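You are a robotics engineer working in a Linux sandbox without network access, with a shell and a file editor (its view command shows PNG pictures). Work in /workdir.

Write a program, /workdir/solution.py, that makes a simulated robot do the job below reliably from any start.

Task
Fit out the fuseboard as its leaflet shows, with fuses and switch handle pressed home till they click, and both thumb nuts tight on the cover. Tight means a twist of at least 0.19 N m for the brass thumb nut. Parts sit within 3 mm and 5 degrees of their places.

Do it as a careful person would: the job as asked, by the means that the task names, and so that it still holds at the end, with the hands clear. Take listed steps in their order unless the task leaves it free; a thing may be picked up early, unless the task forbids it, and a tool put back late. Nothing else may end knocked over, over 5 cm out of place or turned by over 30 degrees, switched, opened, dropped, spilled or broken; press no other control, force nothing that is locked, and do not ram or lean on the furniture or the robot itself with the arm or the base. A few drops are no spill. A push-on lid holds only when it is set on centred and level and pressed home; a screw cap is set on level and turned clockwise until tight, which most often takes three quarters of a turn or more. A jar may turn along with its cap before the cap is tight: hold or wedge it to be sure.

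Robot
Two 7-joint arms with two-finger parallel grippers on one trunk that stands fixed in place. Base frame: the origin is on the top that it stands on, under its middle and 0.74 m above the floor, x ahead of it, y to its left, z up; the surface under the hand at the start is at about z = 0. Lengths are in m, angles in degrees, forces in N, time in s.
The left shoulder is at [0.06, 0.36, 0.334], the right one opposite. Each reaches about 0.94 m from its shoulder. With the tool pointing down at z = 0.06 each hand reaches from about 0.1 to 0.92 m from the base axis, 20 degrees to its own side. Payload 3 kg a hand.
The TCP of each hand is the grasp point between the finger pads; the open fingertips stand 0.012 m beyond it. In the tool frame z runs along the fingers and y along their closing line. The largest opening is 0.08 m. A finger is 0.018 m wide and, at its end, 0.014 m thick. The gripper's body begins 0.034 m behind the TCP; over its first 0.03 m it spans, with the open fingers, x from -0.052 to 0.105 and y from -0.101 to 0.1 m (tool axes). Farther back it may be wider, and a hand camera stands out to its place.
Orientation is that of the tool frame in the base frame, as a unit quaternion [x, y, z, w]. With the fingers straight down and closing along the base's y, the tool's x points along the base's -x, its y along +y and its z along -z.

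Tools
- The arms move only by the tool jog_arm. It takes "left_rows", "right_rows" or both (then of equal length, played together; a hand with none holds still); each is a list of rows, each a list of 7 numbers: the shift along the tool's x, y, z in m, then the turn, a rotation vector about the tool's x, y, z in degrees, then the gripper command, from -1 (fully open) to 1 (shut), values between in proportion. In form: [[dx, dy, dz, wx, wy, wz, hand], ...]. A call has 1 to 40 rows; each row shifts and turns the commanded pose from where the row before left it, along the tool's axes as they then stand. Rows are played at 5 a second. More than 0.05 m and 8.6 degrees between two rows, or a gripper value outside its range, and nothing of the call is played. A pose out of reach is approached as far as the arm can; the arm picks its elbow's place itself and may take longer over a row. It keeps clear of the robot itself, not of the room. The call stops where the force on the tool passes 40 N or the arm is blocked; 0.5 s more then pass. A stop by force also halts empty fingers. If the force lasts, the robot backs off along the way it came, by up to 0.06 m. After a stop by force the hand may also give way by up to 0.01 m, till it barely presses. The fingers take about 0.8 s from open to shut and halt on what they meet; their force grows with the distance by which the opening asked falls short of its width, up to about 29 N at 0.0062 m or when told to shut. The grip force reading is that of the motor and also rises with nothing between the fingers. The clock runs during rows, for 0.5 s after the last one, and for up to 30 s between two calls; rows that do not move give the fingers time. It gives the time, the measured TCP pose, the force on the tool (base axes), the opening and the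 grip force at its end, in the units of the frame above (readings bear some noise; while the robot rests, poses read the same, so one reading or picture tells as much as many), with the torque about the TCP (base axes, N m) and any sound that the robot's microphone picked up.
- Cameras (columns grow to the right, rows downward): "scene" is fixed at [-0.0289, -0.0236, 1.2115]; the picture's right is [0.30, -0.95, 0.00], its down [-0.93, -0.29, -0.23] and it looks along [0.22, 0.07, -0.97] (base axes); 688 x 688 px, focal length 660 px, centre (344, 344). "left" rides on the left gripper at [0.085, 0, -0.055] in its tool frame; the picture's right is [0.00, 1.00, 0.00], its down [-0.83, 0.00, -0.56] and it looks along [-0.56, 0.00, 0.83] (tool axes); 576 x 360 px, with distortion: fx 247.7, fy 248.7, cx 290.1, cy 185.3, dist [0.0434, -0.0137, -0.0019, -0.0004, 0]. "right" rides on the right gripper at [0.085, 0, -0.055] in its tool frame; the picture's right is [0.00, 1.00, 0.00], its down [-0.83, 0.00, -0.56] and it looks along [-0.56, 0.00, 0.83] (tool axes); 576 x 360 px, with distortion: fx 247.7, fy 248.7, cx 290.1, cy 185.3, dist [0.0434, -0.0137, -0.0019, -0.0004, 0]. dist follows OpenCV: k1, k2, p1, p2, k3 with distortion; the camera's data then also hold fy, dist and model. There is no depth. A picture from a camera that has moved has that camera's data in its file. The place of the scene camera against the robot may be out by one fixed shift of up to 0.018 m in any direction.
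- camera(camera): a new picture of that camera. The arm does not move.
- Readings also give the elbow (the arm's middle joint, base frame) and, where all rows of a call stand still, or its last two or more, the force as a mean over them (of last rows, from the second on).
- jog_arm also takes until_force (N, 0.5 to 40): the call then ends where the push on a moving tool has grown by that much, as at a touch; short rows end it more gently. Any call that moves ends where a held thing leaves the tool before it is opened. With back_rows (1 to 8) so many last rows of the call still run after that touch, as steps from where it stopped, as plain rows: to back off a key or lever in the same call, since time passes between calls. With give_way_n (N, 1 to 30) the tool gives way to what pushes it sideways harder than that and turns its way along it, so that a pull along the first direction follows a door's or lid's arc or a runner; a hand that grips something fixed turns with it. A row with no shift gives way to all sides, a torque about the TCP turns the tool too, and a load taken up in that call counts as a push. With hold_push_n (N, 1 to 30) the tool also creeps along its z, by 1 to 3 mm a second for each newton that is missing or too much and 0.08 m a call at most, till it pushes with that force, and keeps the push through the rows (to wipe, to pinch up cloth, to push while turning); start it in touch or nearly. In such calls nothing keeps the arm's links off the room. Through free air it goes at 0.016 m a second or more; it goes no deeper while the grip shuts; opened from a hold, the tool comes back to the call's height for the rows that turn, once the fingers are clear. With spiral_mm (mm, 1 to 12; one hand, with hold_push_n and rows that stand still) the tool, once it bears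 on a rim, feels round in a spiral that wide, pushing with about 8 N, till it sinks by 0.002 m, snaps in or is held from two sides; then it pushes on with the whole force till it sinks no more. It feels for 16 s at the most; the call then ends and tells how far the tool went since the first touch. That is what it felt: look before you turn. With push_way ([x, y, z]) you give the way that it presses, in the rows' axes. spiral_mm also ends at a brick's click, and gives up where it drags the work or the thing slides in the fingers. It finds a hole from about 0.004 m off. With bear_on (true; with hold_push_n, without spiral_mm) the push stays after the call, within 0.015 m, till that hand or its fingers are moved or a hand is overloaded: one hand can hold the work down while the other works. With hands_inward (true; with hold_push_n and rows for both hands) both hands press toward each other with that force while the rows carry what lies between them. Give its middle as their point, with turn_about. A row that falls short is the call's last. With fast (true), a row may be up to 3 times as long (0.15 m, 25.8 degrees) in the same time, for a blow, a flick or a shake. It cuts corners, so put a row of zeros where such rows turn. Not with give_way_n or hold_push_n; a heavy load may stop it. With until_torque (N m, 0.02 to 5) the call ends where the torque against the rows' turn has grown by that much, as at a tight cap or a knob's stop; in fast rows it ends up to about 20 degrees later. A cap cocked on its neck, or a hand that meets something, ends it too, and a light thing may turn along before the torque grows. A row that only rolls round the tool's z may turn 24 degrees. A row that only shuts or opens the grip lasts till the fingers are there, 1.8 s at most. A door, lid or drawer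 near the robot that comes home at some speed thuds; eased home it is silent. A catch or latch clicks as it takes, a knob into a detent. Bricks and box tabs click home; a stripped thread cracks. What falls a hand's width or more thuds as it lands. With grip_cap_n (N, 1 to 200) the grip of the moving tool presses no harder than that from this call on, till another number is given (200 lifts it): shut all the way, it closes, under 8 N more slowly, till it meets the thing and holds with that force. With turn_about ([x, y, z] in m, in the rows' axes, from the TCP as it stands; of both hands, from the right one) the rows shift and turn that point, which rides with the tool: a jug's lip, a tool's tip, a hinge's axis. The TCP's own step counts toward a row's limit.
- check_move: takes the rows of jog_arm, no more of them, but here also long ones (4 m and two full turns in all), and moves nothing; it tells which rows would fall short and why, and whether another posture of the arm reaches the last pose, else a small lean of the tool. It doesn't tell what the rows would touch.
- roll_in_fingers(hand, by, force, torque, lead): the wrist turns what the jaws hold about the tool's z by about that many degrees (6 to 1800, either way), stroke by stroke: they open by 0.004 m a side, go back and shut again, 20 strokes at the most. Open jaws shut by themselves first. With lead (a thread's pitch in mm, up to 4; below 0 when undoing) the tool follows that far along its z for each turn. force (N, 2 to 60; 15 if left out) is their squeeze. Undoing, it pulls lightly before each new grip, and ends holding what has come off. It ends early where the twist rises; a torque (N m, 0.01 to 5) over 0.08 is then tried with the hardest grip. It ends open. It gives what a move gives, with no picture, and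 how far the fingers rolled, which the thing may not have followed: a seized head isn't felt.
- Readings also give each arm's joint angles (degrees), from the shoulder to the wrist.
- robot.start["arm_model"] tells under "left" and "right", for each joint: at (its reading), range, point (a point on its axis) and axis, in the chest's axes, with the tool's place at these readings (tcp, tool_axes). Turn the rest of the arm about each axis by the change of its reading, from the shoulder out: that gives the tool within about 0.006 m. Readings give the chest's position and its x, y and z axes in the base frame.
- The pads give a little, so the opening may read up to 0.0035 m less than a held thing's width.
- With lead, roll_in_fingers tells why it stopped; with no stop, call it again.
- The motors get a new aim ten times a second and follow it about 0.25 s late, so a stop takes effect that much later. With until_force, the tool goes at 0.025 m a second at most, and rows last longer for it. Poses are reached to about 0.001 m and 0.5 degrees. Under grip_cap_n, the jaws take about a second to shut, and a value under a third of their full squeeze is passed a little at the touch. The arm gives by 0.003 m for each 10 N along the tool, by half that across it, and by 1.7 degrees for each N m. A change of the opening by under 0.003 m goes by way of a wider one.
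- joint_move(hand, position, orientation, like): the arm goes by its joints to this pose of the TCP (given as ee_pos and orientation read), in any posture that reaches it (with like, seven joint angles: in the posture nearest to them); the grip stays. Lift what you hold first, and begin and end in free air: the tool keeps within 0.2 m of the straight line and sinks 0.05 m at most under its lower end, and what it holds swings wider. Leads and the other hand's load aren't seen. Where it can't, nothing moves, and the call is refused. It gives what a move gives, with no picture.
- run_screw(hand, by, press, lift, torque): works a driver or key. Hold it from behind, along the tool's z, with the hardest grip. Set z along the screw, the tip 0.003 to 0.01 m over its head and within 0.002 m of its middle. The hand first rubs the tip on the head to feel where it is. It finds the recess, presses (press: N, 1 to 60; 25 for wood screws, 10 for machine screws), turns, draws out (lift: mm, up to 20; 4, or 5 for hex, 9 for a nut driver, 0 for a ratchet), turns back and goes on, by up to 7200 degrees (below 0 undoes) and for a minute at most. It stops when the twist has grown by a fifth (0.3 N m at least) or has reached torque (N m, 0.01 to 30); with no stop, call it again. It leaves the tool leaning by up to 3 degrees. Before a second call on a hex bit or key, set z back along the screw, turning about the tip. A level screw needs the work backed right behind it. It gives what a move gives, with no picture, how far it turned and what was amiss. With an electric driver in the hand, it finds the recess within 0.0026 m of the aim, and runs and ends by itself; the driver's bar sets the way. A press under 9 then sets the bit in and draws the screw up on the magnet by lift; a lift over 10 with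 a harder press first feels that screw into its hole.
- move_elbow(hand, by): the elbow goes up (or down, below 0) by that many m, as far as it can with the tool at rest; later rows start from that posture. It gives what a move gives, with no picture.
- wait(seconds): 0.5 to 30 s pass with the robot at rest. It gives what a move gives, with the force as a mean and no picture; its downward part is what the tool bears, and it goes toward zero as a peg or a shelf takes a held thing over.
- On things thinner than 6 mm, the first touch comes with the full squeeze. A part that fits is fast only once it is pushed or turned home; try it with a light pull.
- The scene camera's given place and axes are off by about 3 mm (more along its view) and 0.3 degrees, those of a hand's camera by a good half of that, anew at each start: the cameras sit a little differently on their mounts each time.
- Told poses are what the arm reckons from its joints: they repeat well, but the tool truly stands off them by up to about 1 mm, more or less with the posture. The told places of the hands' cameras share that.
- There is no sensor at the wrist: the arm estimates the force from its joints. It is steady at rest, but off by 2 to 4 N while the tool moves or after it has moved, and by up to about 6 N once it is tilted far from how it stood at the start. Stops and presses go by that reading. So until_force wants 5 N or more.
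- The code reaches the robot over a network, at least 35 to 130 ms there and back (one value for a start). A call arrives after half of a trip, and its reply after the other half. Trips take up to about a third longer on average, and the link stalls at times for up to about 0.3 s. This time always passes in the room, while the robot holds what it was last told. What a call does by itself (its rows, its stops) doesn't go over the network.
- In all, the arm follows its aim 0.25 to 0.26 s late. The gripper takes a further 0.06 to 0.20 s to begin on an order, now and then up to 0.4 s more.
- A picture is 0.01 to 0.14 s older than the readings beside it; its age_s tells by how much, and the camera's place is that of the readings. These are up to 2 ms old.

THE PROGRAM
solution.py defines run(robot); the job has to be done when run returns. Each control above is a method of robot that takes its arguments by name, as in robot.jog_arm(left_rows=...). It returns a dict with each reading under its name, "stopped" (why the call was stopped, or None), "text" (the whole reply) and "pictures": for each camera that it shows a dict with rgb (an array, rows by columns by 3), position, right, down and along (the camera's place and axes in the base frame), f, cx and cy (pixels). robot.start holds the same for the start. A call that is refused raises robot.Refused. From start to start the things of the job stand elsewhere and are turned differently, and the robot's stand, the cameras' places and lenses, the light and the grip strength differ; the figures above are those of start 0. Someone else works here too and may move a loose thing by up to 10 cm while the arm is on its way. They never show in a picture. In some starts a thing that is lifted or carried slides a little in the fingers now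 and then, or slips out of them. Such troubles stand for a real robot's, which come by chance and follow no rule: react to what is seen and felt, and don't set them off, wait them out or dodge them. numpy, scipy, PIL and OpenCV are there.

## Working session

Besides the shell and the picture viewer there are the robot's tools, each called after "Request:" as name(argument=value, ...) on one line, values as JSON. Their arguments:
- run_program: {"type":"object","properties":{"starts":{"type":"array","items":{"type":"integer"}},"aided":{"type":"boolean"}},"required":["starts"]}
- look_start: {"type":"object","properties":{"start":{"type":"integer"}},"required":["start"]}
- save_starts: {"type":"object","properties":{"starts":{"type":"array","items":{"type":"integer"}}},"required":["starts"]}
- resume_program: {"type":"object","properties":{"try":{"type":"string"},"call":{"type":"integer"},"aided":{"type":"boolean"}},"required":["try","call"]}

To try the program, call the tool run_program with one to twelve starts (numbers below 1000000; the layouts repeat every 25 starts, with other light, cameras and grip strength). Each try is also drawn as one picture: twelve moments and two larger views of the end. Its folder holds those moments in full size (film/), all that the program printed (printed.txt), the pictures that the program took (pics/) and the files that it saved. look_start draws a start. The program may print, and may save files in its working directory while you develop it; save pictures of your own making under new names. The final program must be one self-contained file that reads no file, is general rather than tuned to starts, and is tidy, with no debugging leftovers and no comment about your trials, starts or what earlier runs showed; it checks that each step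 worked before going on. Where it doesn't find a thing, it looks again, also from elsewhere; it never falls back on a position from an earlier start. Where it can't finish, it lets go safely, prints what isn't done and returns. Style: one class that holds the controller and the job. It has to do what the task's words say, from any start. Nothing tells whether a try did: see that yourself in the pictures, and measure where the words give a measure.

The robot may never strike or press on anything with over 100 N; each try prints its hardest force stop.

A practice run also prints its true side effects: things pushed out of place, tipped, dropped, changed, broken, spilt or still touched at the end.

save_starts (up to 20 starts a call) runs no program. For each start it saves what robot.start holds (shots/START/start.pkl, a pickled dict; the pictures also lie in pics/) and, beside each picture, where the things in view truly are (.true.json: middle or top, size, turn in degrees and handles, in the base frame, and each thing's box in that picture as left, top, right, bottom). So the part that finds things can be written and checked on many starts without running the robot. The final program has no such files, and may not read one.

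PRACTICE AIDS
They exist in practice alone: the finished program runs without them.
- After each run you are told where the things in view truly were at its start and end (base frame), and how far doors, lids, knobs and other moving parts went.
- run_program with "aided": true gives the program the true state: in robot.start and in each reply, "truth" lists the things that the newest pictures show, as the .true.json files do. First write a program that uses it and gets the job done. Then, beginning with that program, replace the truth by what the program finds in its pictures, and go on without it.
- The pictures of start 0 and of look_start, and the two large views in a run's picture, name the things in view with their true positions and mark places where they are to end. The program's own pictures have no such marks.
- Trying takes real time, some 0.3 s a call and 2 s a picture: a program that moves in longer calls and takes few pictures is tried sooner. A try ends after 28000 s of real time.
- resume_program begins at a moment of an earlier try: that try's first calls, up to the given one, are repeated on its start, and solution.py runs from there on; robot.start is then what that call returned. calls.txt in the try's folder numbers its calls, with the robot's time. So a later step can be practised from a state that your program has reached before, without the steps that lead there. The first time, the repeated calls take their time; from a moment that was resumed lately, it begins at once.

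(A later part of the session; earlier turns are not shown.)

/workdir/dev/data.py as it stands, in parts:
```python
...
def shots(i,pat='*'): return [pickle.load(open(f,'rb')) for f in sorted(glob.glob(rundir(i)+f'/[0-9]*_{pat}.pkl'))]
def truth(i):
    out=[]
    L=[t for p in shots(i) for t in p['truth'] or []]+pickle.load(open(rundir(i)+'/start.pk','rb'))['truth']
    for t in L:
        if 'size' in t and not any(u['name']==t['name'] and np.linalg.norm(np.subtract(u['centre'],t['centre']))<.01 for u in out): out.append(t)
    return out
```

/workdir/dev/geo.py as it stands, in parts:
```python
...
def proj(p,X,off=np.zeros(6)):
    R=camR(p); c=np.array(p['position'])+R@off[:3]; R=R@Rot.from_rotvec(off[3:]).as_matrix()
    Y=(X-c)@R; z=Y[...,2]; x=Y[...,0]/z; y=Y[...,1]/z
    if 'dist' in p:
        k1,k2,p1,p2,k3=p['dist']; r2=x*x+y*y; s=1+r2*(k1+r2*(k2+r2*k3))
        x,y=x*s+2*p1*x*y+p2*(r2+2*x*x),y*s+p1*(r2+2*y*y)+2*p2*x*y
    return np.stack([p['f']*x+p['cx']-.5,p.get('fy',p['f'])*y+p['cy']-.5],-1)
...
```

```bash
cd /workdir; cat dev/e6.py; cat dev/data.py; cat tmp/fake.py
```

```text
import pickle, time
class Fitter:
    def __init__(self, robot):
        self.robot, self.readings = robot, robot.start
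        chest = np.array(robot.start["chest position"])
        self.arms = {hand: arm_chain(robot.start["arm_model"][hand], chest) for hand in HANDS}
        self.opening = dict.fromkeys(HANDS, 0.08)
        self.n=0
        self.world=np.array([box((-100,900),(-1200,1200),(0,122)),box((0,200),(-600,600),(0,300),pose=shift(.52)@turn('y',20.))])
    def tool(self, hand):
        return frame(Rotation.from_quat(self.readings[hand + "_orientation"]).as_matrix(), self.readings[hand + "_ee_pos"])
    def posture(self, hand):
        return np.radians(self.readings[hand + "_joint angles"])
    def obstacles(self,hand):
        other=HANDS[hand=='left']; arm=self.arms[other]; q=self.posture(other)[None]
        return np.concatenate([self.world,TABLE,MAST,arm.base,link_boxes(arm,q)[0],moved(self.tool(other),hand_boxes(.08))])
    def room(self,hand,postures):
        arm=self.arms[hand]; hb=hand_boxes(self.opening[hand])
        body=np.concatenate([moved(tool_poses(arm,postures),hb),link_boxes(arm,postures)[:,2:]],1)
        return np.minimum(clearance(body,self.obstacles(hand)),own_clearance(arm,postures,hb)+.01)
    def best(self,hand,T):
        arm=self.arms[hand]; q,ok=solve_postures(arm,T,seed_postures(arm,T))
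        ok&=self.room(hand,q)>.01
        if not ok.any(): return None
        q=q[ok]; return q[awkwardness(arm,q).argmin()]
    def leg_clear(self,hand,a,b):
        gaps=self.room(hand,np.linspace(a,b,24)); return gaps.min()>min(.02,gaps[0],gaps[-1])-.003
    def rest_over(self,hand,q):
        arm=self.arms[hand]; o=tool_poses(arm,q[None])[0,:3,3]-arm.point[0]; r=REST_POSTURE.copy(); r[0]=np.arctan2(o[1],o[0])*arm.axis[0,2]; r[6]=q[6]; return r
    def travel(self,hand,goal):
        start=self.posture(hand); a,b=self.rest_over(hand,start),self.rest_over(hand,goal)
        for vias in([],[(a+b)/2],[a],[b],[a,b]):
            path=[start,*vias,goal]
            if all(self.leg_clear(hand,p,q) for p,q in zip(path,path[1:])): break
        else: print('no clear path',hand,np.degrees(goal).round()); return False
        for p,q in zip(path,path[1:]):
            T=tool_poses(self.arms[hand],np.linspace(p,q,21)); P=T[:,:3,3]
            dev=np.linalg.norm(np.cross(P-P[0],unit(P[-1]-P[0])),axis=1).max(); sink=min(P[0,2],P[-1,2])-P[:,2].min()
            for k in ([10,20] if dev>.17 or sink>.04 else [20]):
                like=p+(q-p)*k/20; t=time.time(); c=self.readings['clock']
                try: self.readings=self.robot.joint_move(hand=hand,position=P[k].tolist(),orientation=Rotation.from_matrix(T[k,:3,:3]).as_quat().tolist(),like=np.degrees(like).tolist())
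                except self.robot.Refused as e: print('refused',hand,np.degrees(like).round(),e); return False
                print(hand,len(vias),P[k].round(3),np.degrees(like).round(),'dq',np.degrees(abs(self.posture(hand)-like).max()).round(),'dev %.2f sink %.3f sim %.1f real %.1f'%(dev,sink,self.readings['clock']-c,time.time()-t),self.readings['stopped'])
        return True
    def goto(self,hand,T):
        q=self.best(hand,T)
        if q is None: print('no posture',hand,T[:3,3]); return False
        return self.travel(hand,q)
    def shot(self,c,name):
        r=self.robot.camera(camera=c); d=dict(r['pictures'][c]); d['cam']=c; d['truth']=r.get('truth'); d['read']={a:b for a,b in self.readings.items() if a not in('pictures','truth')}
        pickle.dump(d,open(f'{self.n:03d}_{name}.pkl','wb')); self.n+=1
        for t in d['truth'] or []:
            if not any(u['name']==t['name'] and np.linalg.norm(np.subtract(u['centre'],t['centre']))<.01 for u in self.truth): self.truth.append(t)
def run(robot):
    import sys; sys.stdout=open('log.txt','w',buffering=1)
    f=Fitter(robot); f.truth=list(robot.start['truth']); t0=time.time()
    pickle.dump({k:v for k,v in robot.start.items() if k!='pictures'},open('start.pk','wb'))
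    f.readings=robot.jog_arm(left_rows=[[.02,0,-.02,0,0,0,1]]*4,right_rows=[[.02,0,-.02,0,0,0,1]]*4); f.opening=dict.fromkeys(HANDS,0.)
    side={'left':1,'right':-1}
    def park(h): return f.goto(h,pointing_down([.12,.72*side[h],.36],80*side[h]))
    rng=np.random.default_rng(int(robot.start['left_ee_pos'][0]*1e4))
    park('right') or (park('left'),park('right'))
    for h in HANDS:
        s=side[h]
        def view(x,y,z=.42):
            yaw=np.degrees(np.arctan2(y*s-.36*s,x-.06)); T=pointing_down([0,0,0],yaw,34.17); T[:3,3]=np.array([x,y*s,z])-(T@CAMERA_MOUNT)[:3,3]
            if f.goto(h,T): f.shot(h,'survey')
        for x,y in[(.14,.66),(.38,.52),(.44,.2),(.2,.08)]: view(x,y)
        b=[t for t in f.truth if 'fuseboard' in t['name'] and 'leaflet' not in t['name']]
        if b:
            b=b[0]
            for dy in(0,180):
                T=pointing_down([b['centre'][0],b['centre'][1],.2],b['yaw']+dy)
                if f.goto(h,T): f.shot(h,'board')
        mine=[t for t in f.truth if max(t['size'])<.07 and t['centre'][1]*s>0 and t['centre'][0]<.53]
        mine.sort(key=lambda t:-(t['tilt']>20)*2-('white' in t['name'])-(t['foot_top_z'][0]>.004)*2+rng.random()*1.5)
        for t in mine[:2]:
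            az=np.degrees(np.arctan2(t['centre'][1]-.36*s,t['centre'][0]-.06))
            for yaw,pitch,back in[(t['yaw'],0,0),(t['yaw']+180,0,0),(0,0,-.05),(az,30,.04),(az,45,.09)]:
                if f.goto(h,pointing_down([t['centre'][0]+back*np.cos(np.radians(yaw)),t['centre'][1]+back*np.sin(np.radians(yaw)),.175],yaw,pitch)): f.shot(h,'close'); break
        park(h)
    pickle.dump(f.truth,open('truth.pk','wb')); print('real',time.time()-t0)
import pickle,glob,json,numpy as np
def rundir(i): return sorted(glob.glob(f'/workdir/runs/01[012]_start{i}'))[0]
def shots(i,pat='*'): return [pickle.load(open(f,'rb')) for f in sorted(glob.glob(rundir(i)+f'/[0-9]*_{pat}.pkl'))]
def truth(i):
    out=[]
    L=[t for p in shots(i) for t in p['truth'] or []]+pickle.load(open(rundir(i)+'/start.pk','rb'))['truth']
    for t in L:
        if 'size' in t and not any(u['name']==t['name'] and np.linalg.norm(np.subtract(u['centre'],t['centre']))<.01 for u in out): out.append(t)
    return out
# dry run of the survey with a kinematic stand-in for the robot
import pickle,sys,os,json,numpy as np
src=open('/workdir/solution.py').read(); G={}; exec(src,G)
class R:
    class Refused(Exception): pass
    def __init__(s,i):
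        s.start=pickle.load(open(f'/workdir/shots/{i}/start.pkl','rb')); d=json.load(open(f'/workdir/shots/{i}/pics/000_scene.true.json')); s.start['truth']=[v for v in d.values() if isinstance(v,list) and v and isinstance(v[0],dict)][0]; s.r=dict(s.start)
    def jog_arm(s,**k): return s.r
    def joint_move(s,hand,position,orientation,like):
        s.r=dict(s.r); s.r[hand+'_ee_pos']=position; s.r[hand+'_orientation']=orientation; s.r[hand+'_joint angles']=like; s.r['stopped']=None; return s.r
    def camera(s,camera): return dict(pictures={camera:{}},truth=[])
os.makedirs('/tmp/dry',exist_ok=True); os.chdir('/tmp/dry')
for i in map(int,sys.argv[1:]): print('--',i); G['run'](R(i))
```

```bash
cd /workdir; cat dev/measure.py; cat dev/geo.py; cat tmp/pk.py; python -c "
import sys; sys.path.insert(0,'dev')
from data import *
for t in truth(4): print(t)
s=shots(4); print(len(s)); print({k:v for k,v in s[0].items() if k not in ('rgb','truth','read')}); print(s[0]['read'].keys())
"
```

```text
"""Development tool: fits the dimensions of parametric models to edges in many pictures."""
import sys; sys.path.insert(0,'/workdir/dev')
from geo import *
from scipy.spatial import ConvexHull
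from scipy.optimize import least_squares
def ring(hx,hy,z,r=0,x=0,y=0):
    if r==0: return np.array([[x+a*hx,y+b*hy,z] for a,b in[(1,1),(-1,1),(-1,-1),(1,-1)]])
    out=[]
    for k,(a,b) in enumerate([(1,1),(-1,1),(-1,-1),(1,-1)]):
        for t in np.radians(90*k+np.array([0,45,90])): out.append([x+a*(hx-r)+r*np.cos(t),y+b*(hy-r)+r*np.sin(t),z])
    return np.array(out)
def disc(r,z,n=24,x=0,y=0,ph=0):
    t=np.arange(n)*2*np.pi/n+ph; return np.c_[x+r*np.cos(t),y+r*np.sin(t),np.full(n,z)]
def block(hx,hy,z0,z1,r=0,x=0,y=0,top=0,bot=0):
    L=[ring(hx,hy,z0+bot,r,x,y),ring(hx,hy,z1-top,r,x,y)]
    for b,z,s in((top,z1,-1),(bot,z0,1)):
        if b: L+= [ring(hx-.29*b,hy-.29*b,z+s*.29*b,max(r-.29*b,.05),x,y),ring(hx-b,hy-b,z,max(r-b,.05),x,y)]
    return np.vstack(L)
def topo(solids,marks,step):
    E=[];planes=[];o=0
    for S in solids:
        h=ConvexHull(S); planes.append(np.unique(h.equations.round(7),axis=0))
        for i,(tri,nb) in enumerate(zip(h.simplices,h.neighbors)):
            for k in range(3):
                j=nb[k]; n1,n2=h.equations[i,:3],h.equations[j,:3]
                if j>i and n1@n2<.9995: E.append((o+tri[k-1],o+tri[k-2],n1,n2,n1@n2<.5))
        o+=len(S)
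    for M,n in marks:
        for k in range(len(M)): E.append((o+k-1 if k else o+len(M)-1,o+k,np.array(n),np.array(n),True))
        o+=len(M)
    V=np.vstack(list(solids)+[m for m,_ in marks]); out=[]
    for a,b,n1,n2,sh in E:
        l=np.linalg.norm(V[a]-V[b]); 
        if l<.9: continue
        n=max(1,int(l/step))
        for t in (np.arange(n)+1)/(n+1): out.append((a,b,t,n1,n2,sh))
    return [np.array(c) for c in zip(*out)],planes
def verts(m): return np.vstack(list(m[0])+[a for a,_ in m[1]])
def hidden(X,c,planes):
    hid=np.zeros(len(X),bool); d=c-X
    for pl in planes:
        a=X@pl[:,:3].T+pl[:,3]+.1; b=d@pl[:,:3].T
        with np.errstate(divide='ignore',invalid='ignore'): t=-a/b
        lo=np.where(b<0,t,0).max(1); hi=np.where(b>=0,t,1).min(1)
        hid|=np.maximum(lo,0)<np.minimum(hi,1)
    return hid
def search(img,uv,nrm,rng):
    s=np.arange(-rng-1,rng+1.01,.5); tg=np.c_[-nrm[:,1],nrm[:,0]]
    acc=0
    for k in(-.8,0,.8):
        Q=(uv[:,None]+s[None,:,None]*nrm[:,None]+k*tg[:,None]).astype(np.float32)
        acc=acc+cv2.remap(img,Q[...,0],Q[...,1],cv2.INTER_CUBIC)/3
    g=np.linalg.norm(acc[:,2:]-acc[:,:-2],axis=2); s=s[1:-1]
    pk=(g[:,1:-1]>=g[:,:-2])&(g[:,1:-1]>g[:,2:])
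    sc=pk*g[:,1:-1]*np.exp(-.5*(s[1:-1]/(.6*rng))**2); k=sc.argmax(1)+1; i=np.arange(len(uv))
    a,b,c=g[i,k-1],g[i,k],g[i,k+1]
    return s[k]+.25*(a-c)/np.minimum(a-2*b+c,-1e-6), b*(sc.max(1)>0)
def fingers(w):
    out=[]
    for s in(1,-1):
        out.append(np.array([[x,s*(w/2+y),z] for x in(-11,11) for y,z in[(-1,14),(16,14),(-1,-8),(27,-30),(27,-45),(-1,-45)]]))
    return [np.unique(ConvexHull(S).equations.round(7),axis=0) for S in out]
def measure(model,prm,free,obs,step=1.5,draw=None,ranges=(4,3,2,1.5,1.5),minc=8):
    """obs: list of (picture, function prm->(R,t) in mm, function prm->mount offset)"""
    prm=dict(prm)
    for p,_,_ in obs: p['img']=cv2.GaussianBlur(p['rgb'].astype(np.float32),(0,0),.5)
    for rng in ranges:
        m=model(prm); (A,B,T,N1,N2,SH),planes=topo(*m,step); V=verts(m); C=[]
        for p,pose,off in obs:
            R,t=pose(prm); o=off(prm); X=V[A]+(V[B]-V[A])*T[:,None]
            c=(np.array(p['position'])+camR(p)@o[:3])*1000; cl=(c-t)@R; v=cl-X
            f1=(N1*v).sum(1)>0; f2=(N2*v).sum(1)>0
            ok=((f1^f2)|(SH&f1&f2))&~hidden(X,cl,planes)
            W=X@R.T+t; h=p['cam']; tp=np.array(p['read'][h+'_ee_pos'])*1000; tR=Rot.from_quat(p['read'][h+'_orientation']).as_matrix()
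            ok&=~hidden((W-tp)@tR,(c-tp)@tR,fingers(p['read'][h+'_width']*1000))
            uv=proj(p,W/1000,o); tg=(V[B]-V[A])@R.T; tg/=np.linalg.norm(tg,axis=1)[:,None]; e=proj(p,(W+.1*tg)/1000,o)-uv
            le=np.linalg.norm(e,axis=1); n=np.c_[e[:,1],-e[:,0]]/le[:,None]
            ok&=(uv>6).all(1)&(uv<[570,354]).all(1)&((W-c)@camR(p)[:,2]>20)
            i=np.flatnonzero(ok)
            if len(i)==0: C.append((i,uv[i],n[i],np.zeros(0),uv[i])); continue
            s,g=search(p['img'],uv[i],n[i],rng); k=g>minc
            C.append((i[k],(uv[i]+s[:,None]*n[i])[k],n[i][k],np.minimum(1,g[k]/30),uv[i]))
        def res(x):
            q={**prm,**dict(zip(free,x))}; V=verts(model(q)); X=V[A]+(V[B]-V[A])*T[:,None]; out=[]
            for (p,pose,off),(i,m_,n,w,_) in zip(obs,C):
                R,t=pose(q); out.append(((proj(p,(X[i]@R.T+t)/1000,off(q))-m_)*n).sum(1)*w)
            return np.concatenate(out+[(x-x0)*.3])
        x0=np.array([prm[k] for k in free],float)
        r=least_squares(res,x0,loss='cauchy',f_scale=rng/5,diff_step=None,max_nfev=12); prm.update(zip(free,r.x))
    sd=np.sqrt(np.diag(np.linalg.inv(r.jac.T@r.jac)))*.3
    print('n',len(r.fun),'med',np.median(abs(r.fun)).round(3),'  '.join(f'{k}={prm[k]:.2f}({s:.2f})' for k,s in zip(free,sd)))
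    if draw:
        ims=[]
        for (p,_,_),(i,m_,n,w,uv) in list(zip(obs,C))[:8]:
            if not len(uv): continue
            lo=np.maximum(uv.min(0)-8,0).astype(int); hi=np.minimum(uv.max(0)+8,[575,359]).astype(int); sc=min(480/(hi[0]-lo[0]),400/(hi[1]-lo[1]))
            im=cv2.warpAffine(p['rgb'][:,:,::-1].copy(),np.array([[sc,0,-sc*lo[0]],[0,sc,-sc*lo[1]]]),(480,400),flags=cv2.INTER_CUBIC)
            for u in uv: cv2.circle(im,tuple(np.round((u-lo)*sc).astype(int)),1,(0,255,0),-1)
            ims.append(im[::-1,::-1])
        while len(ims)%4: ims.append(ims[0]*0)
        cv2.imwrite(draw,np.vstack([np.hstack(ims[i:i+4]) for i in range(0,len(ims),4)]))
    return prm
def flat(k=''): return lambda q:(Rot.from_euler('z',q['yaw'+k],degrees=True).as_matrix(),np.array([q['X'+k],q['Y'+k],q.get('Z'+k,0)]))
def mount(k): return lambda q:np.array([q[k+'0']/1e3,q[k+'1']/1e3,q[k+'2']/1e3,*np.radians([q[k+'3'],q[k+'4'],q[k+'5']])])
def mprm(k,o): return {k+str(i):(o[i]*1e3 if i<3 else np.degrees(o[i])) for i in range(6)}
UP=(0,0,1)
import numpy as np, cv2, pickle, glob, json
from scipy.spatial.transform import Rotation as Rot
np.set_printoptions(precision=4,suppress=True,linewidth=160)
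def load(run,pat='*'):
    return [pickle.load(open(f,'rb')) for f in sorted(glob.glob(f'/workdir/runs/{run}/[0-9]*_{pat}.pkl'))]
def camR(p):
    M=np.array([p['right'],p['down'],p['along']]).T
    u,_,v=np.linalg.svd(M); return u@v
def proj(p,X,off=np.zeros(6)):
    R=camR(p); c=np.array(p['position'])+R@off[:3]; R=R@Rot.from_rotvec(off[3:]).as_matrix()
    Y=(X-c)@R; z=Y[...,2]; x=Y[...,0]/z; y=Y[...,1]/z
    if 'dist' in p:
        k1,k2,p1,p2,k3=p['dist']; r2=x*x+y*y; s=1+r2*(k1+r2*(k2+r2*k3))
        x,y=x*s+2*p1*x*y+p2*(r2+2*x*x),y*s+p1*(r2+2*y*y)+2*p2*x*y
    return np.stack([p['f']*x+p['cx']-.5,p.get('fy',p['f'])*y+p['cy']-.5],-1)
def ortho(p,o,ex,ey,xr,yr,res,off=np.zeros(6),grid=0.01):
    xs=np.arange(xr[0],xr[1],res); ys=np.arange(yr[1],yr[0],-res)
    X=np.array(o)+xs[None,:,None]*np.array(ex)+ys[:,None,None]*np.array(ey)
    uv=proj(p,X,off).astype(np.float32)
    im=cv2.remap(p['rgb'][:,:,::-1],uv[...,0],uv[...,1],cv2.INTER_CUBIC)
    im=(255*(im/255.)**0.75).astype(np.uint8)
    if grid:
        ov=im.copy()
        for k in range(int(np.ceil(xr[0]/grid)),int(xr[1]/grid)+1):
            u=int(round((k*grid-xr[0])/res)); cv2.line(ov,(u,0),(u,im.shape[0]),(0,255,255) if k==0 else (255,255,255),1); cv2.putText(im,str(round(k*grid*1000)),(u+2,12),0,.4,(0,255,255),1);cv2.putText(ov,str(round(k*grid*1000)),(u+2,12),0,.4,(0,255,255),1)
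        for k in range(int(np.ceil(yr[0]/grid)),int(yr[1]/grid)+1):
            v=int(round((yr[1]-k*grid)/res)); cv2.line(ov,(0,v),(im.shape[1],v),(0,255,255) if k==0 else (255,255,255),1); cv2.putText(im,str(round(k*grid*1000)),(2,v-2),0,.4,(0,255,255),1);cv2.putText(ov,str(round(k*grid*1000)),(2,v-2),0,.4,(0,255,255),1)
        im=cv2.addWeighted(im,.75,ov,.25,0)
    return im
import sys,cv2,numpy as np,pickle
out,cols,sc=sys.argv[1],int(sys.argv[2]),float(sys.argv[3])
ims=[]
for f in sys.argv[4:]:
    p=pickle.load(open(f,'rb')); im=p['rgb'][:,:,::-1]
    if p['cam']!='scene': im=im[::-1,::-1]
    im=cv2.resize(im.copy(),None,fx=sc,fy=sc,interpolation=cv2.INTER_CUBIC if sc>1 else cv2.INTER_AREA)
    cv2.putText(im,f.split('/')[-1][:-4],(5,18),0,.6,(0,255,255),2)
    ims.append(im)
h=max(i.shape[0] for i in ims);w=max(i.shape[1] for i in ims)
ims=[np.pad(i,((0,h-i.shape[0]),(0,w-i.shape[1]),(0,0))) for i in ims]
while len(ims)%cols: ims.append(ims[0]*0)
cv2.imwrite(out,np.vstack([np.hstack(ims[i:i+cols]) for i in range(0,len(ims),cols)]))
{'name': 'spare fuseboard', 'centre': [0.288, -0.015, 0.06], 'size': [0.36, 0.15, 0.119], 'yaw': -88.0, 'tilt': 0, 'foot_top_z': [0.0, 0.119]}
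{'name': 'red fuse shield', 'centre': [0.478, -0.291, 0.008], 'size': [0.027, 0.052, 0.016], 'yaw': -2.0, 'tilt': 0, 'foot_top_z': [0.0, 0.016]}
{'name': 'blue fuse shield', 'centre': [0.13, -0.107, 0.008], 'size': [0.027, 0.052, 0.016], 'yaw': -57.0, 'tilt': 0, 'foot_top_z': [0.0, 0.016]}
{'name': 'white fuse shield', 'centre': [0.064, -0.198, 0.008], 'size': [0.027, 0.052, 0.016], 'yaw': 176.0, 'tilt': 0, 'foot_top_z': [0.0, 0.016]}
{'name': 'green fuse shield', 'centre': [0.199, -0.277, 0.008], 'size': [0.027, 0.052, 0.016], 'yaw': 74.0, 'tilt': 0, 'foot_top_z': [0.0, 0.016]}
{'name': 'white fuse shield', 'centre': [0.352, -0.3, 0.008], 'size': [0.027, 0.052, 0.016], 'yaw': -1.0, 'tilt': 0, 'foot_top_z': [0.0, 0.016]}
{'name': 'yellow fuse shield', 'centre': [0.466, -0.026, 0.008], 'size': [0.027, 0.052, 0.016], 'yaw': 109.0, 'tilt': 0, 'foot_top_z': [0.0, 0.016]}
{'name': 'clear fuse cover', 'centre': [0.512, 0.308, 0.033], 'size': [0.244, 0.061, 0.065], 'yaw': -167.0, 'tilt': 0, 'foot_top_z': [0.0, 0.065]}
{'name': 'red fuse carrier', 'centre': [0.511, 0.431, 0.02], 'size': [0.023, 0.044, 0.039], 'yaw': -23.0, 'tilt': 0, 'foot_top_z': [0.0, 0.039]}
{'name': 'blue fuse carrier', 'centre': [0.417, 0.085, 0.02], 'size': [0.023, 0.044, 0.039], 'yaw': -25.0, 'tilt': 0, 'foot_top_z': [0.0, 0.039]}
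{'name': 'white fuse carrier', 'centre': [0.347, 0.375, 0.02], 'size': [0.023, 0.044, 0.039], 'yaw': -12.0, 'tilt': 0, 'foot_top_z': [0.0, 0.039]}
{'name': 'green fuse carrier', 'centre': [0.086, 0.488, 0.011], 'size': [0.023, 0.044, 0.039], 'yaw': -32.0, 'tilt': 97, 'foot_top_z': [-0.002, 0.025]}
{'name': 'white fuse carrier', 'centre': [0.474, 0.194, 0.02], 'size': [0.023, 0.044, 0.039], 'yaw': 68.0, 'tilt': 0, 'foot_top_z': [0.0, 0.039]}
{'name': 'yellow fuse carrier', 'centre': [0.32, 0.208, 0.02], 'size': [0.023, 0.044, 0.039], 'yaw': 74.0, 'tilt': 0, 'foot_top_z': [0.0, 0.039]}
{'name': 'main switch handle', 'centre': [0.505, -0.374, 0.012], 'size': [0.028, 0.016, 0.023], 'yaw': -5.0, 'tilt': 0, 'foot_top_z': [0.0, 0.023]}
{'name': 'brass thumb nut', 'centre': [0.353, -0.408, 0.007], 'size': [0.024, 0.024, 0.014], 'yaw': -74.0, 'tilt': 0, 'foot_top_z': [0.0, 0.014]}
{'name': 'brass thumb nut', 'centre': [0.404, 0.007, 0.007], 'size': [0.024, 0.024, 0.014], 'yaw': -134.0, 'tilt': 0, 'foot_top_z': [0.0, 0.014]}
16
{'position': array([0.1398, 0.6592, 0.421 ]), 'right': array([-0.9663,  0.2574, -0.001 ]), 'down': array([0.2574, 0.9663, 0.0017]), 'along': array([ 0.0014,  0.0014, -1.    ]), 'f': 247.7, 'cx': 290.1, 'cy': 185.3, 'fy': 248.7, 'dist': array([ 0.0434, -0.0137, -0.0019, -0.0004,  0.    ]), 'model': 'radial', 'age_s': 0.029, 'cam': 'left'}
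dict_keys(['stopped', 'text', 'clock', 'left_ee_pos', 'left_orientation', 'left_wrist_force', 'left_wrist_torque', 'left_width', 'left_finger_force', 'left_joint angles', 'left_elbow', 'right_ee_pos', 'right_orientation', 'right_wrist_force', 'right_wrist_torque', 'right_width', 'right_finger_force', 'right_joint angles', 'right_elbow', 'chest position', 'chest axes'])
```

```bash
cd /workdir; ls runs/010_start4 runs/011_start4 runs/012_start4 2>/dev/null; ls runs
```

```text
runs/010_start4:
000_survey.pkl
001_survey.pkl
002_survey.pkl
003_survey.pkl
004_board.pkl
005_board.pkl
006_close.pkl
007_close.pkl
008_survey.pkl
009_survey.pkl
010_survey.pkl
011_survey.pkl
012_board.pkl
013_board.pkl
014_close.pkl
015_close.pkl
calls.txt
film
film.png
pics
printed.txt
solution.py
start.pk
truth.pk
003_start4
004_start4
005_start4
006_start4
007_start13
008_start4
009_start4
010_start0
010_start1
010_start2
010_start4
010_start5
010_start6
011_start10
011_start11
011_start12
011_start13
011_start14
011_start15
011_start3
011_start7
011_start8
011_start9
012_start16
012_start17
012_start18
012_start19
012_start20
012_start21
012_start22
012_start23
012_start24
```

```bash
cd /workdir; python tmp/pk.py tmp/a.png 3 1.0 runs/010_start4/00[0-3]_survey.pkl runs/010_start4/00[89]_survey.pkl runs/010_start4/01[01]_survey.pkl runs/010_start4/004_board.pkl
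```

```text
(no output)
```

View /workdir/tmp/a.png

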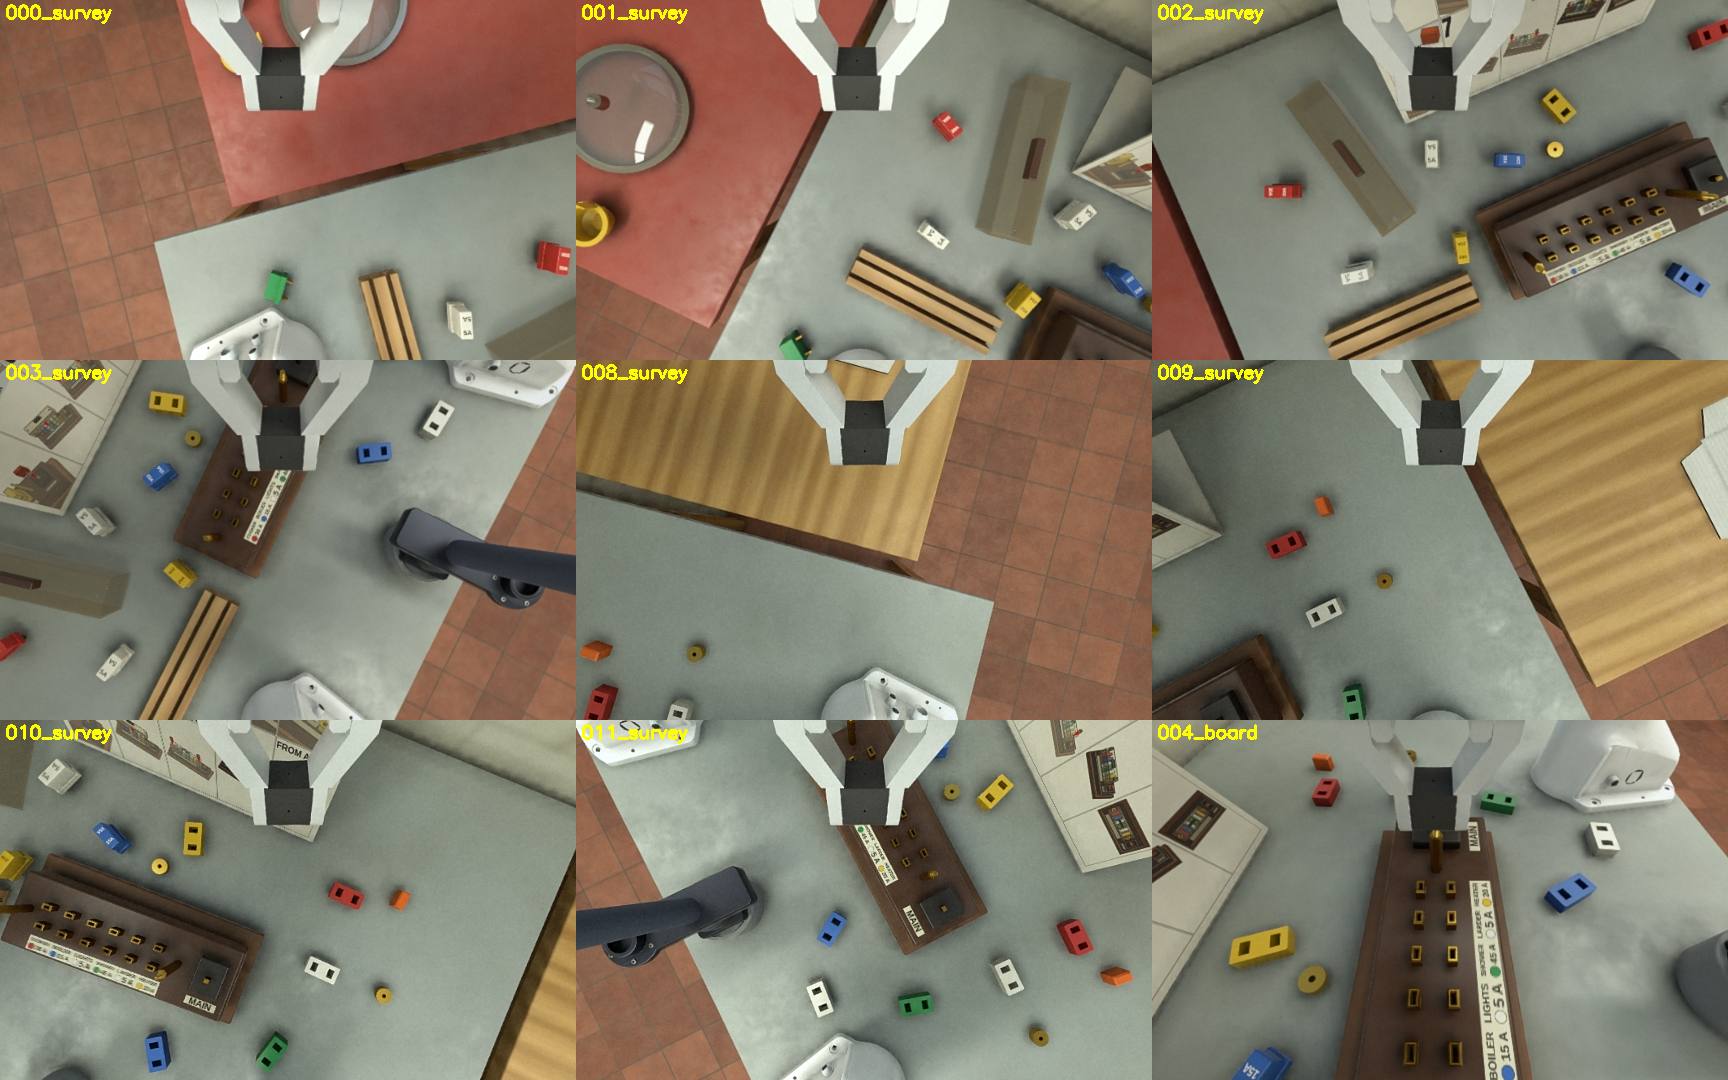

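```bash
cd /workdir; cat > tmp/col.py <<'E'
import sys; sys.path.insert(0,'dev')
from data import *; from geo import *
import collections
S=collections.defaultdict(list); tabs=[]
def px(p,X):
    uv=proj(p,X); ok=(uv>3).all(1)&(uv<[572,356]).all(1)&~((uv[:,1]>235)&(abs(uv[:,0]-290)<110))&((X-p['position'])@p['along']>.03)
    uv=uv[ok].round().astype(int); return p['rgb'][uv[:,1],uv[:,0]].astype(float)
for i in range(25):
    T=truth(i); b=[t for t in T if t['name']=='spare fuseboard'][0]
    row=[]
    for p in shots(i):
        g=np.mgrid[0:.6:.01,-.55:.55:.01].reshape(2,-1).T+[0,b['centre'][1]]
        c=px(p,np.c_[g,np.zeros(len(g))])
        if len(c)<50: continue
        c=c[(np.ptp(c,axis=1)<.2*c.max(1))&(c[:,1]>c[:,0])]
        if len(c)<30: continue
        m=np.median(c,0); lr=np.median(np.log((c+1)/(c[:,1:2]+1)),0); row.append((p['cam'][0],m[1],lr[0],lr[2])); tabs.append((m[1],lr[0],lr[2]))
        for t in T:
            if t['tilt']>10: continue
            n=t['name']; a=np.radians(t['yaw']); R=np.array([[np.cos(a),np.sin(a),0],[-np.sin(a),np.cos(a),0],[0,0,1]]); o=np.array([*t['centre'][:2],t['foot_top_z'][0]])
            L={'shield':[[0,0,16],[5,0,16],[-5,0,16]],'carrier':[[0,0,39],[4,0,39],[-4,0,39]],'handle':[[0,0,23],[5,0,23],[-5,0,23]],'nut':[[8,0,14],[-8,0,14],[0,8,14],[0,-8,14]],
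               'cover':[[x,y,50] for x in(-80,-60,60,80) for y in(-10,10)],'fuseboard':[[x,32,58] for x in range(-100,100,30)]}.get(n.split()[-1])
            if 'rest' in n: L=[[x,0,19] for x in range(-100,100,30)]
            if L is None: continue
            c=px(p,np.array(L)/1000@R+o)
            if len(c)==len(L):
                c=np.median(c,0); k=n.split()[0] if n.split()[-1] in('shield','carrier') else n
                S[k].append(np.r_[c/(m[1]*np.exp(lr)),c])
    if i<6: print(i,' '.join('%s%d/%.2f/%.2f'%r for r in row))
print('table',np.percentile(tabs,[1,10,50,90,99],axis=0).T)
for k,v in S.items():
    v=np.array(v); hsv=cv2.cvtColor(v[None,:,:3].astype(np.float32),cv2.COLOR_RGB2HSV)[0]; hsv[:,0]=(hsv[:,0]+60)%360-60
    print(k,len(v),'H',np.percentile(hsv[:,0],[3,10,50,90,97]).round(),'S',np.percentile(hsv[:,1],[3,10,50,90,97]).round(2),'V',np.percentile(hsv[:,2],[3,10,50,90,97]).round(2))
E
python tmp/col.py
```

```text
0 l160/-0.02/-0.04 l158/-0.01/-0.05 l148/-0.01/-0.04 l127/-0.02/-0.05 l141/-0.02/-0.04 l155/-0.02/-0.04 l149/-0.02/-0.04 l130/-0.02/-0.04
1 l137/-0.01/-0.10 l152/-0.01/-0.10 l144/-0.01/-0.10 l136/-0.01/-0.10 l140/-0.01/-0.10 l135/-0.01/-0.11 l140/-0.01/-0.10 l156/-0.01/-0.09 r147/-0.01/-0.07 r120/-0.01/-0.07 r135/-0.01/-0.08
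2 
3 l134/-0.02/-0.13 l133/-0.02/-0.13 l138/-0.01/-0.13 l136/-0.02/-0.13 l132/-0.02/-0.13 l136/-0.02/-0.13 l133/-0.01/-0.13 l131/-0.02/-0.15 r134/-0.02/-0.13 r134/-0.02/-0.12 r142/-0.02/-0.12 r129/-0.02/-0.12 r136/-0.02/-0.12 r129/-0.02/-0.12 r144/-0.02/-0.12 r144/-0.02/-0.12
4 l158/-0.05/-0.08 l152/-0.04/-0.09 l131/-0.04/-0.09 l127/-0.05/-0.08 l138/-0.04/-0.08 l140/-0.04/-0.08 l145/-0.05/-0.08 l130/-0.04/-0.10 r135/-0.07/-0.08 r126/-0.07/-0.09 r142/-0.06/-0.09 r144/-0.07/-0.09 r140/-0.06/-0.09 r131/-0.06/-0.09 r146/-0.07/-0.09 r136/-0.08/-0.08
5 l121/-0.03/-0.10 l138/-0.03/-0.09 l129/-0.03/-0.09 l119/-0.03/-0.09 l121/-0.03/-0.09 l124/-0.03/-0.09 l138/-0.03/-0.09 l123/-0.03/-0.09 r125/-0.02/-0.10 r120/-0.02/-0.10 r140/-0.02/-0.10 r139/-0.02/-0.10 r129/-0.02/-0.10 r123/-0.02/-0.10 r117/-0.02/-0.10 r135/-0.02/-0.10
table [[ 81.95   109.     131.5    150.     162.25  ]
 [ -0.0886  -0.0624  -0.0161  -0.0085  -0.0071]
 [ -0.1368  -0.1242  -0.0848  -0.0421  -0.0088]]
red 197 H [-1.  0.  2.  4. 41.] S [0.04 0.47 0.69 0.75 0.77] V [0.96 1.14 1.3  1.48 1.62]
white 430 H [-6.  9. 20. 26. 31.] S [0.02 0.05 0.07 0.1  0.12] V [1.04 1.42 1.62 1.85 2.09]
green 198 H [ 39. 133. 137. 142. 150.] S [0.02 0.32 0.52 0.6  0.62] V [0.82 0.87 1.   1.19 1.49]
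blue 201 H [ 65. 219. 220. 224. 226.] S [0.05 0.4  0.65 0.7  0.71] V [0.91 1.1  1.25 1.49 1.62]
yellow 169 H [40. 42. 44. 45. 46.] S [0.46 0.59 0.75 0.82 0.82] V [1.27 1.39 1.54 1.74 1.9 ]
spare fuseboard 80 H [ 3.  9. 15. 19. 21.] S [0.14 0.17 0.33 0.43 0.47] V [0.44 0.48 0.55 0.76 0.87]
clear fuse cover 47 H [28. 29. 35. 37. 39.] S [0.15 0.19 0.22 0.27 0.29] V [0.71 0.73 0.8  0.88 1.17]
brass thumb nut 158 H [35. 37. 39. 46. 49.] S [0.08 0.48 0.66 0.73 0.74] V [0.7  0.78 0.98 1.71 1.98]
grooved fuse rest 14 H [27. 27. 30. 31. 31.] S [0.4  0.41 0.44 0.49 0.5 ] V [1.22 1.25 1.33 1.42 1.46]
main switch handle 116 H [13. 16. 18. 20. 20.] S [0.41 0.55 0.79 0.84 0.85] V [1.16 1.32 1.52 1.74 1.87]
```

```bash
cd /workdir; cat > tmp/crops.py <<'E'
import sys; sys.path.insert(0,'dev')
from data import *; from geo import *
rng=np.random.default_rng(1)
rows={'white fuse carrier':[], 'white fuse shield':[], 'brass thumb nut':[],'close':[]}
for i in range(25):
    T=truth(i)
    for p in shots(i,'survey'):
        for t in T:
            if t['name'] in rows:
                uv=proj(p,np.array(t['centre']))
                if (uv>32).all() and (uv<[544,328]).all() and not(uv[1]>225 and abs(uv[0]-290)<110):
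                    u,v=uv.round().astype(int); rows[t['name']].append(cv2.resize(p['rgb'][v-30:v+30,u-30:u+30,::-1],(120,120),interpolation=cv2.INTER_CUBIC))
    for p in shots(i,'close'):
        for t in T:
            if 'white' in t['name'] or t['tilt']>20:
                uv=proj(p,np.array(t['centre'])); d=np.linalg.norm(np.array(t['centre'])-p['position'])
                if (uv>60).all() and (uv<[516,300]).all() and d<.26 and not(uv[1]>225 and abs(uv[0]-290)<110):
                    u,v=uv.round().astype(int); rows['close'].append(p['rgb'][v-60:v+60,u-60:u+60,::-1][::-1,::-1])
out=[]
for k,v in rows.items():
    n=2 if k!='brass thumb nut' else 1
    idx=rng.permutation(len(v))[:13*n]; print(k,len(v))
    for j in range(n): out.append(np.hstack([v[a] for a in idx[13*j:13*j+13]]))
cv2.imwrite('tmp/a.png',np.vstack(out))
E
python tmp/crops.py
```

```text
white fuse carrier 136
white fuse shield 128
brass thumb nut 114
close 76
```

View /workdir/tmp/a.png

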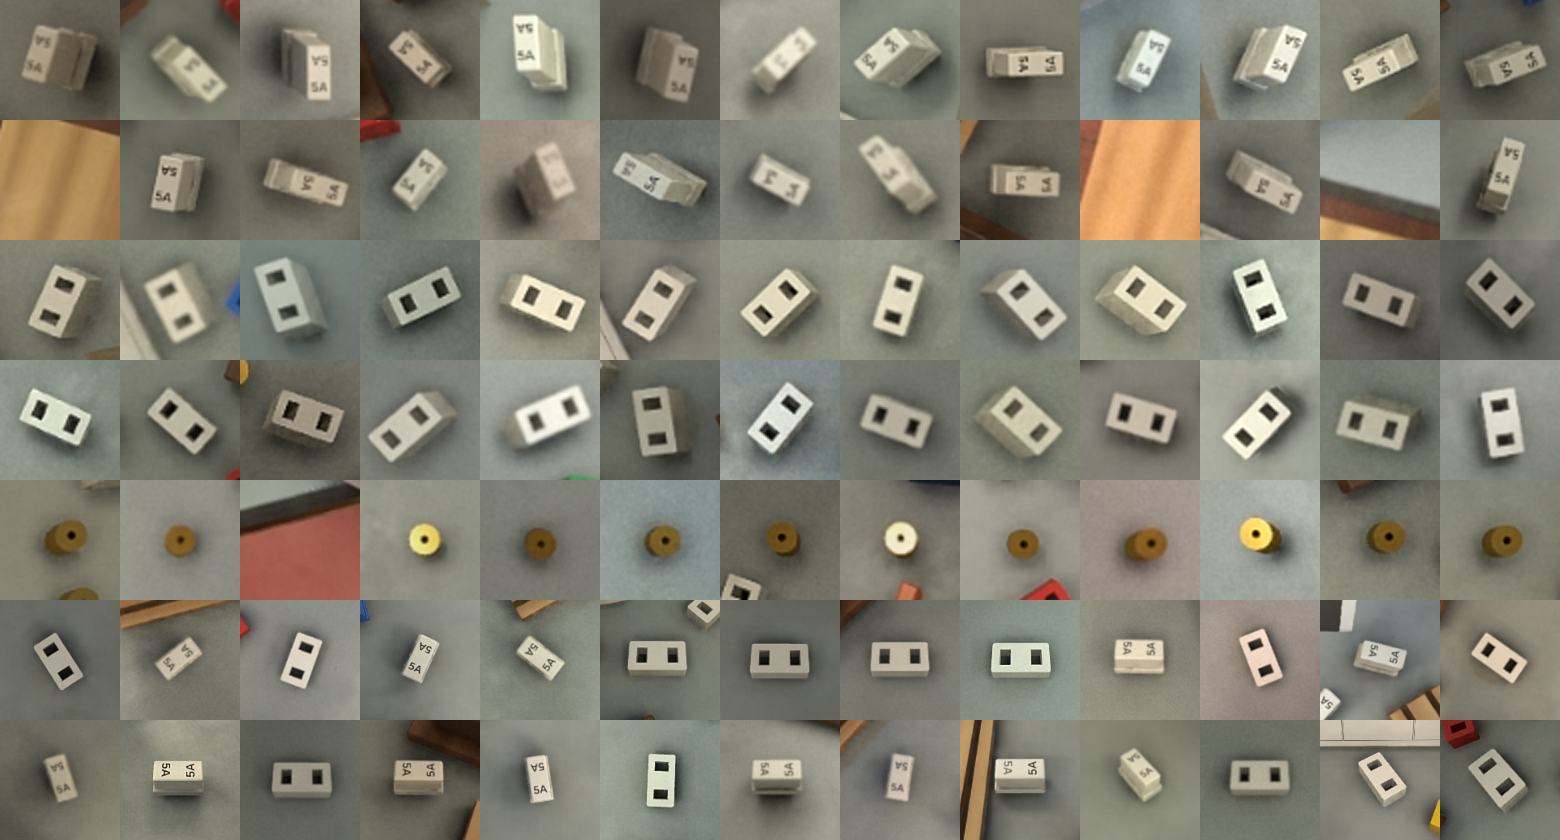

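```bash
cd /workdir; cat > tmp/leaf.py <<'E'
import sys; sys.path.insert(0,'dev')
from data import *; from geo import *
ims=[]
for i in (1,13,22):
    T=truth(i); l=[t for t in T if 'leaflet' in t['name']][0]; r=[t for t in T if 'rest' in t['name']][0]; print(l,r)
    best=sorted(shots(i,'survey'),key=lambda p:np.hypot(*(p['position'][:2]-l['centre'][:2])))[:3]
    ims.append(np.hstack([p['rgb'][::-1,::-1,::-1] for p in best]))
cv2.imwrite('tmp/a.png',np.vstack(ims[1:]))
E
python tmp/leaf.py
```

```text
{'name': 'fuseboard leaflet', 'centre': [0.644, 0.0, 0.133], 'size': [0.42, 0.193, 0.265], 'yaw': -90.0, 'tilt': 0, 'foot_top_z': [0.0, 0.265]} {'name': 'grooved fuse rest', 'centre': [0.245, 0.34, 0.01], 'size': [0.25, 0.06, 0.019], 'yaw': -90.0, 'tilt': 0, 'foot_top_z': [0.0, 0.019]}
{'name': 'fuseboard leaflet', 'centre': [0.618, -0.029, 0.133], 'size': [0.42, 0.193, 0.265], 'yaw': -90.0, 'tilt': 0, 'foot_top_z': [0.0, 0.265]} {'name': 'grooved fuse rest', 'centre': [0.245, 0.29, 0.01], 'size': [0.25, 0.06, 0.019], 'yaw': -90.0, 'tilt': 0, 'foot_top_z': [0.0, 0.019]}
{'name': 'fuseboard leaflet', 'centre': [0.668, -0.214, 0.133], 'size': [0.42, 0.193, 0.265], 'yaw': -90.0, 'tilt': 0, 'foot_top_z': [0.0, 0.265]} {'name': 'grooved fuse rest', 'centre': [0.295, 0.14, 0.01], 'size': [0.25, 0.06, 0.019], 'yaw': -90.0, 'tilt': 0, 'foot_top_z': [0.0, 0.019]}
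```

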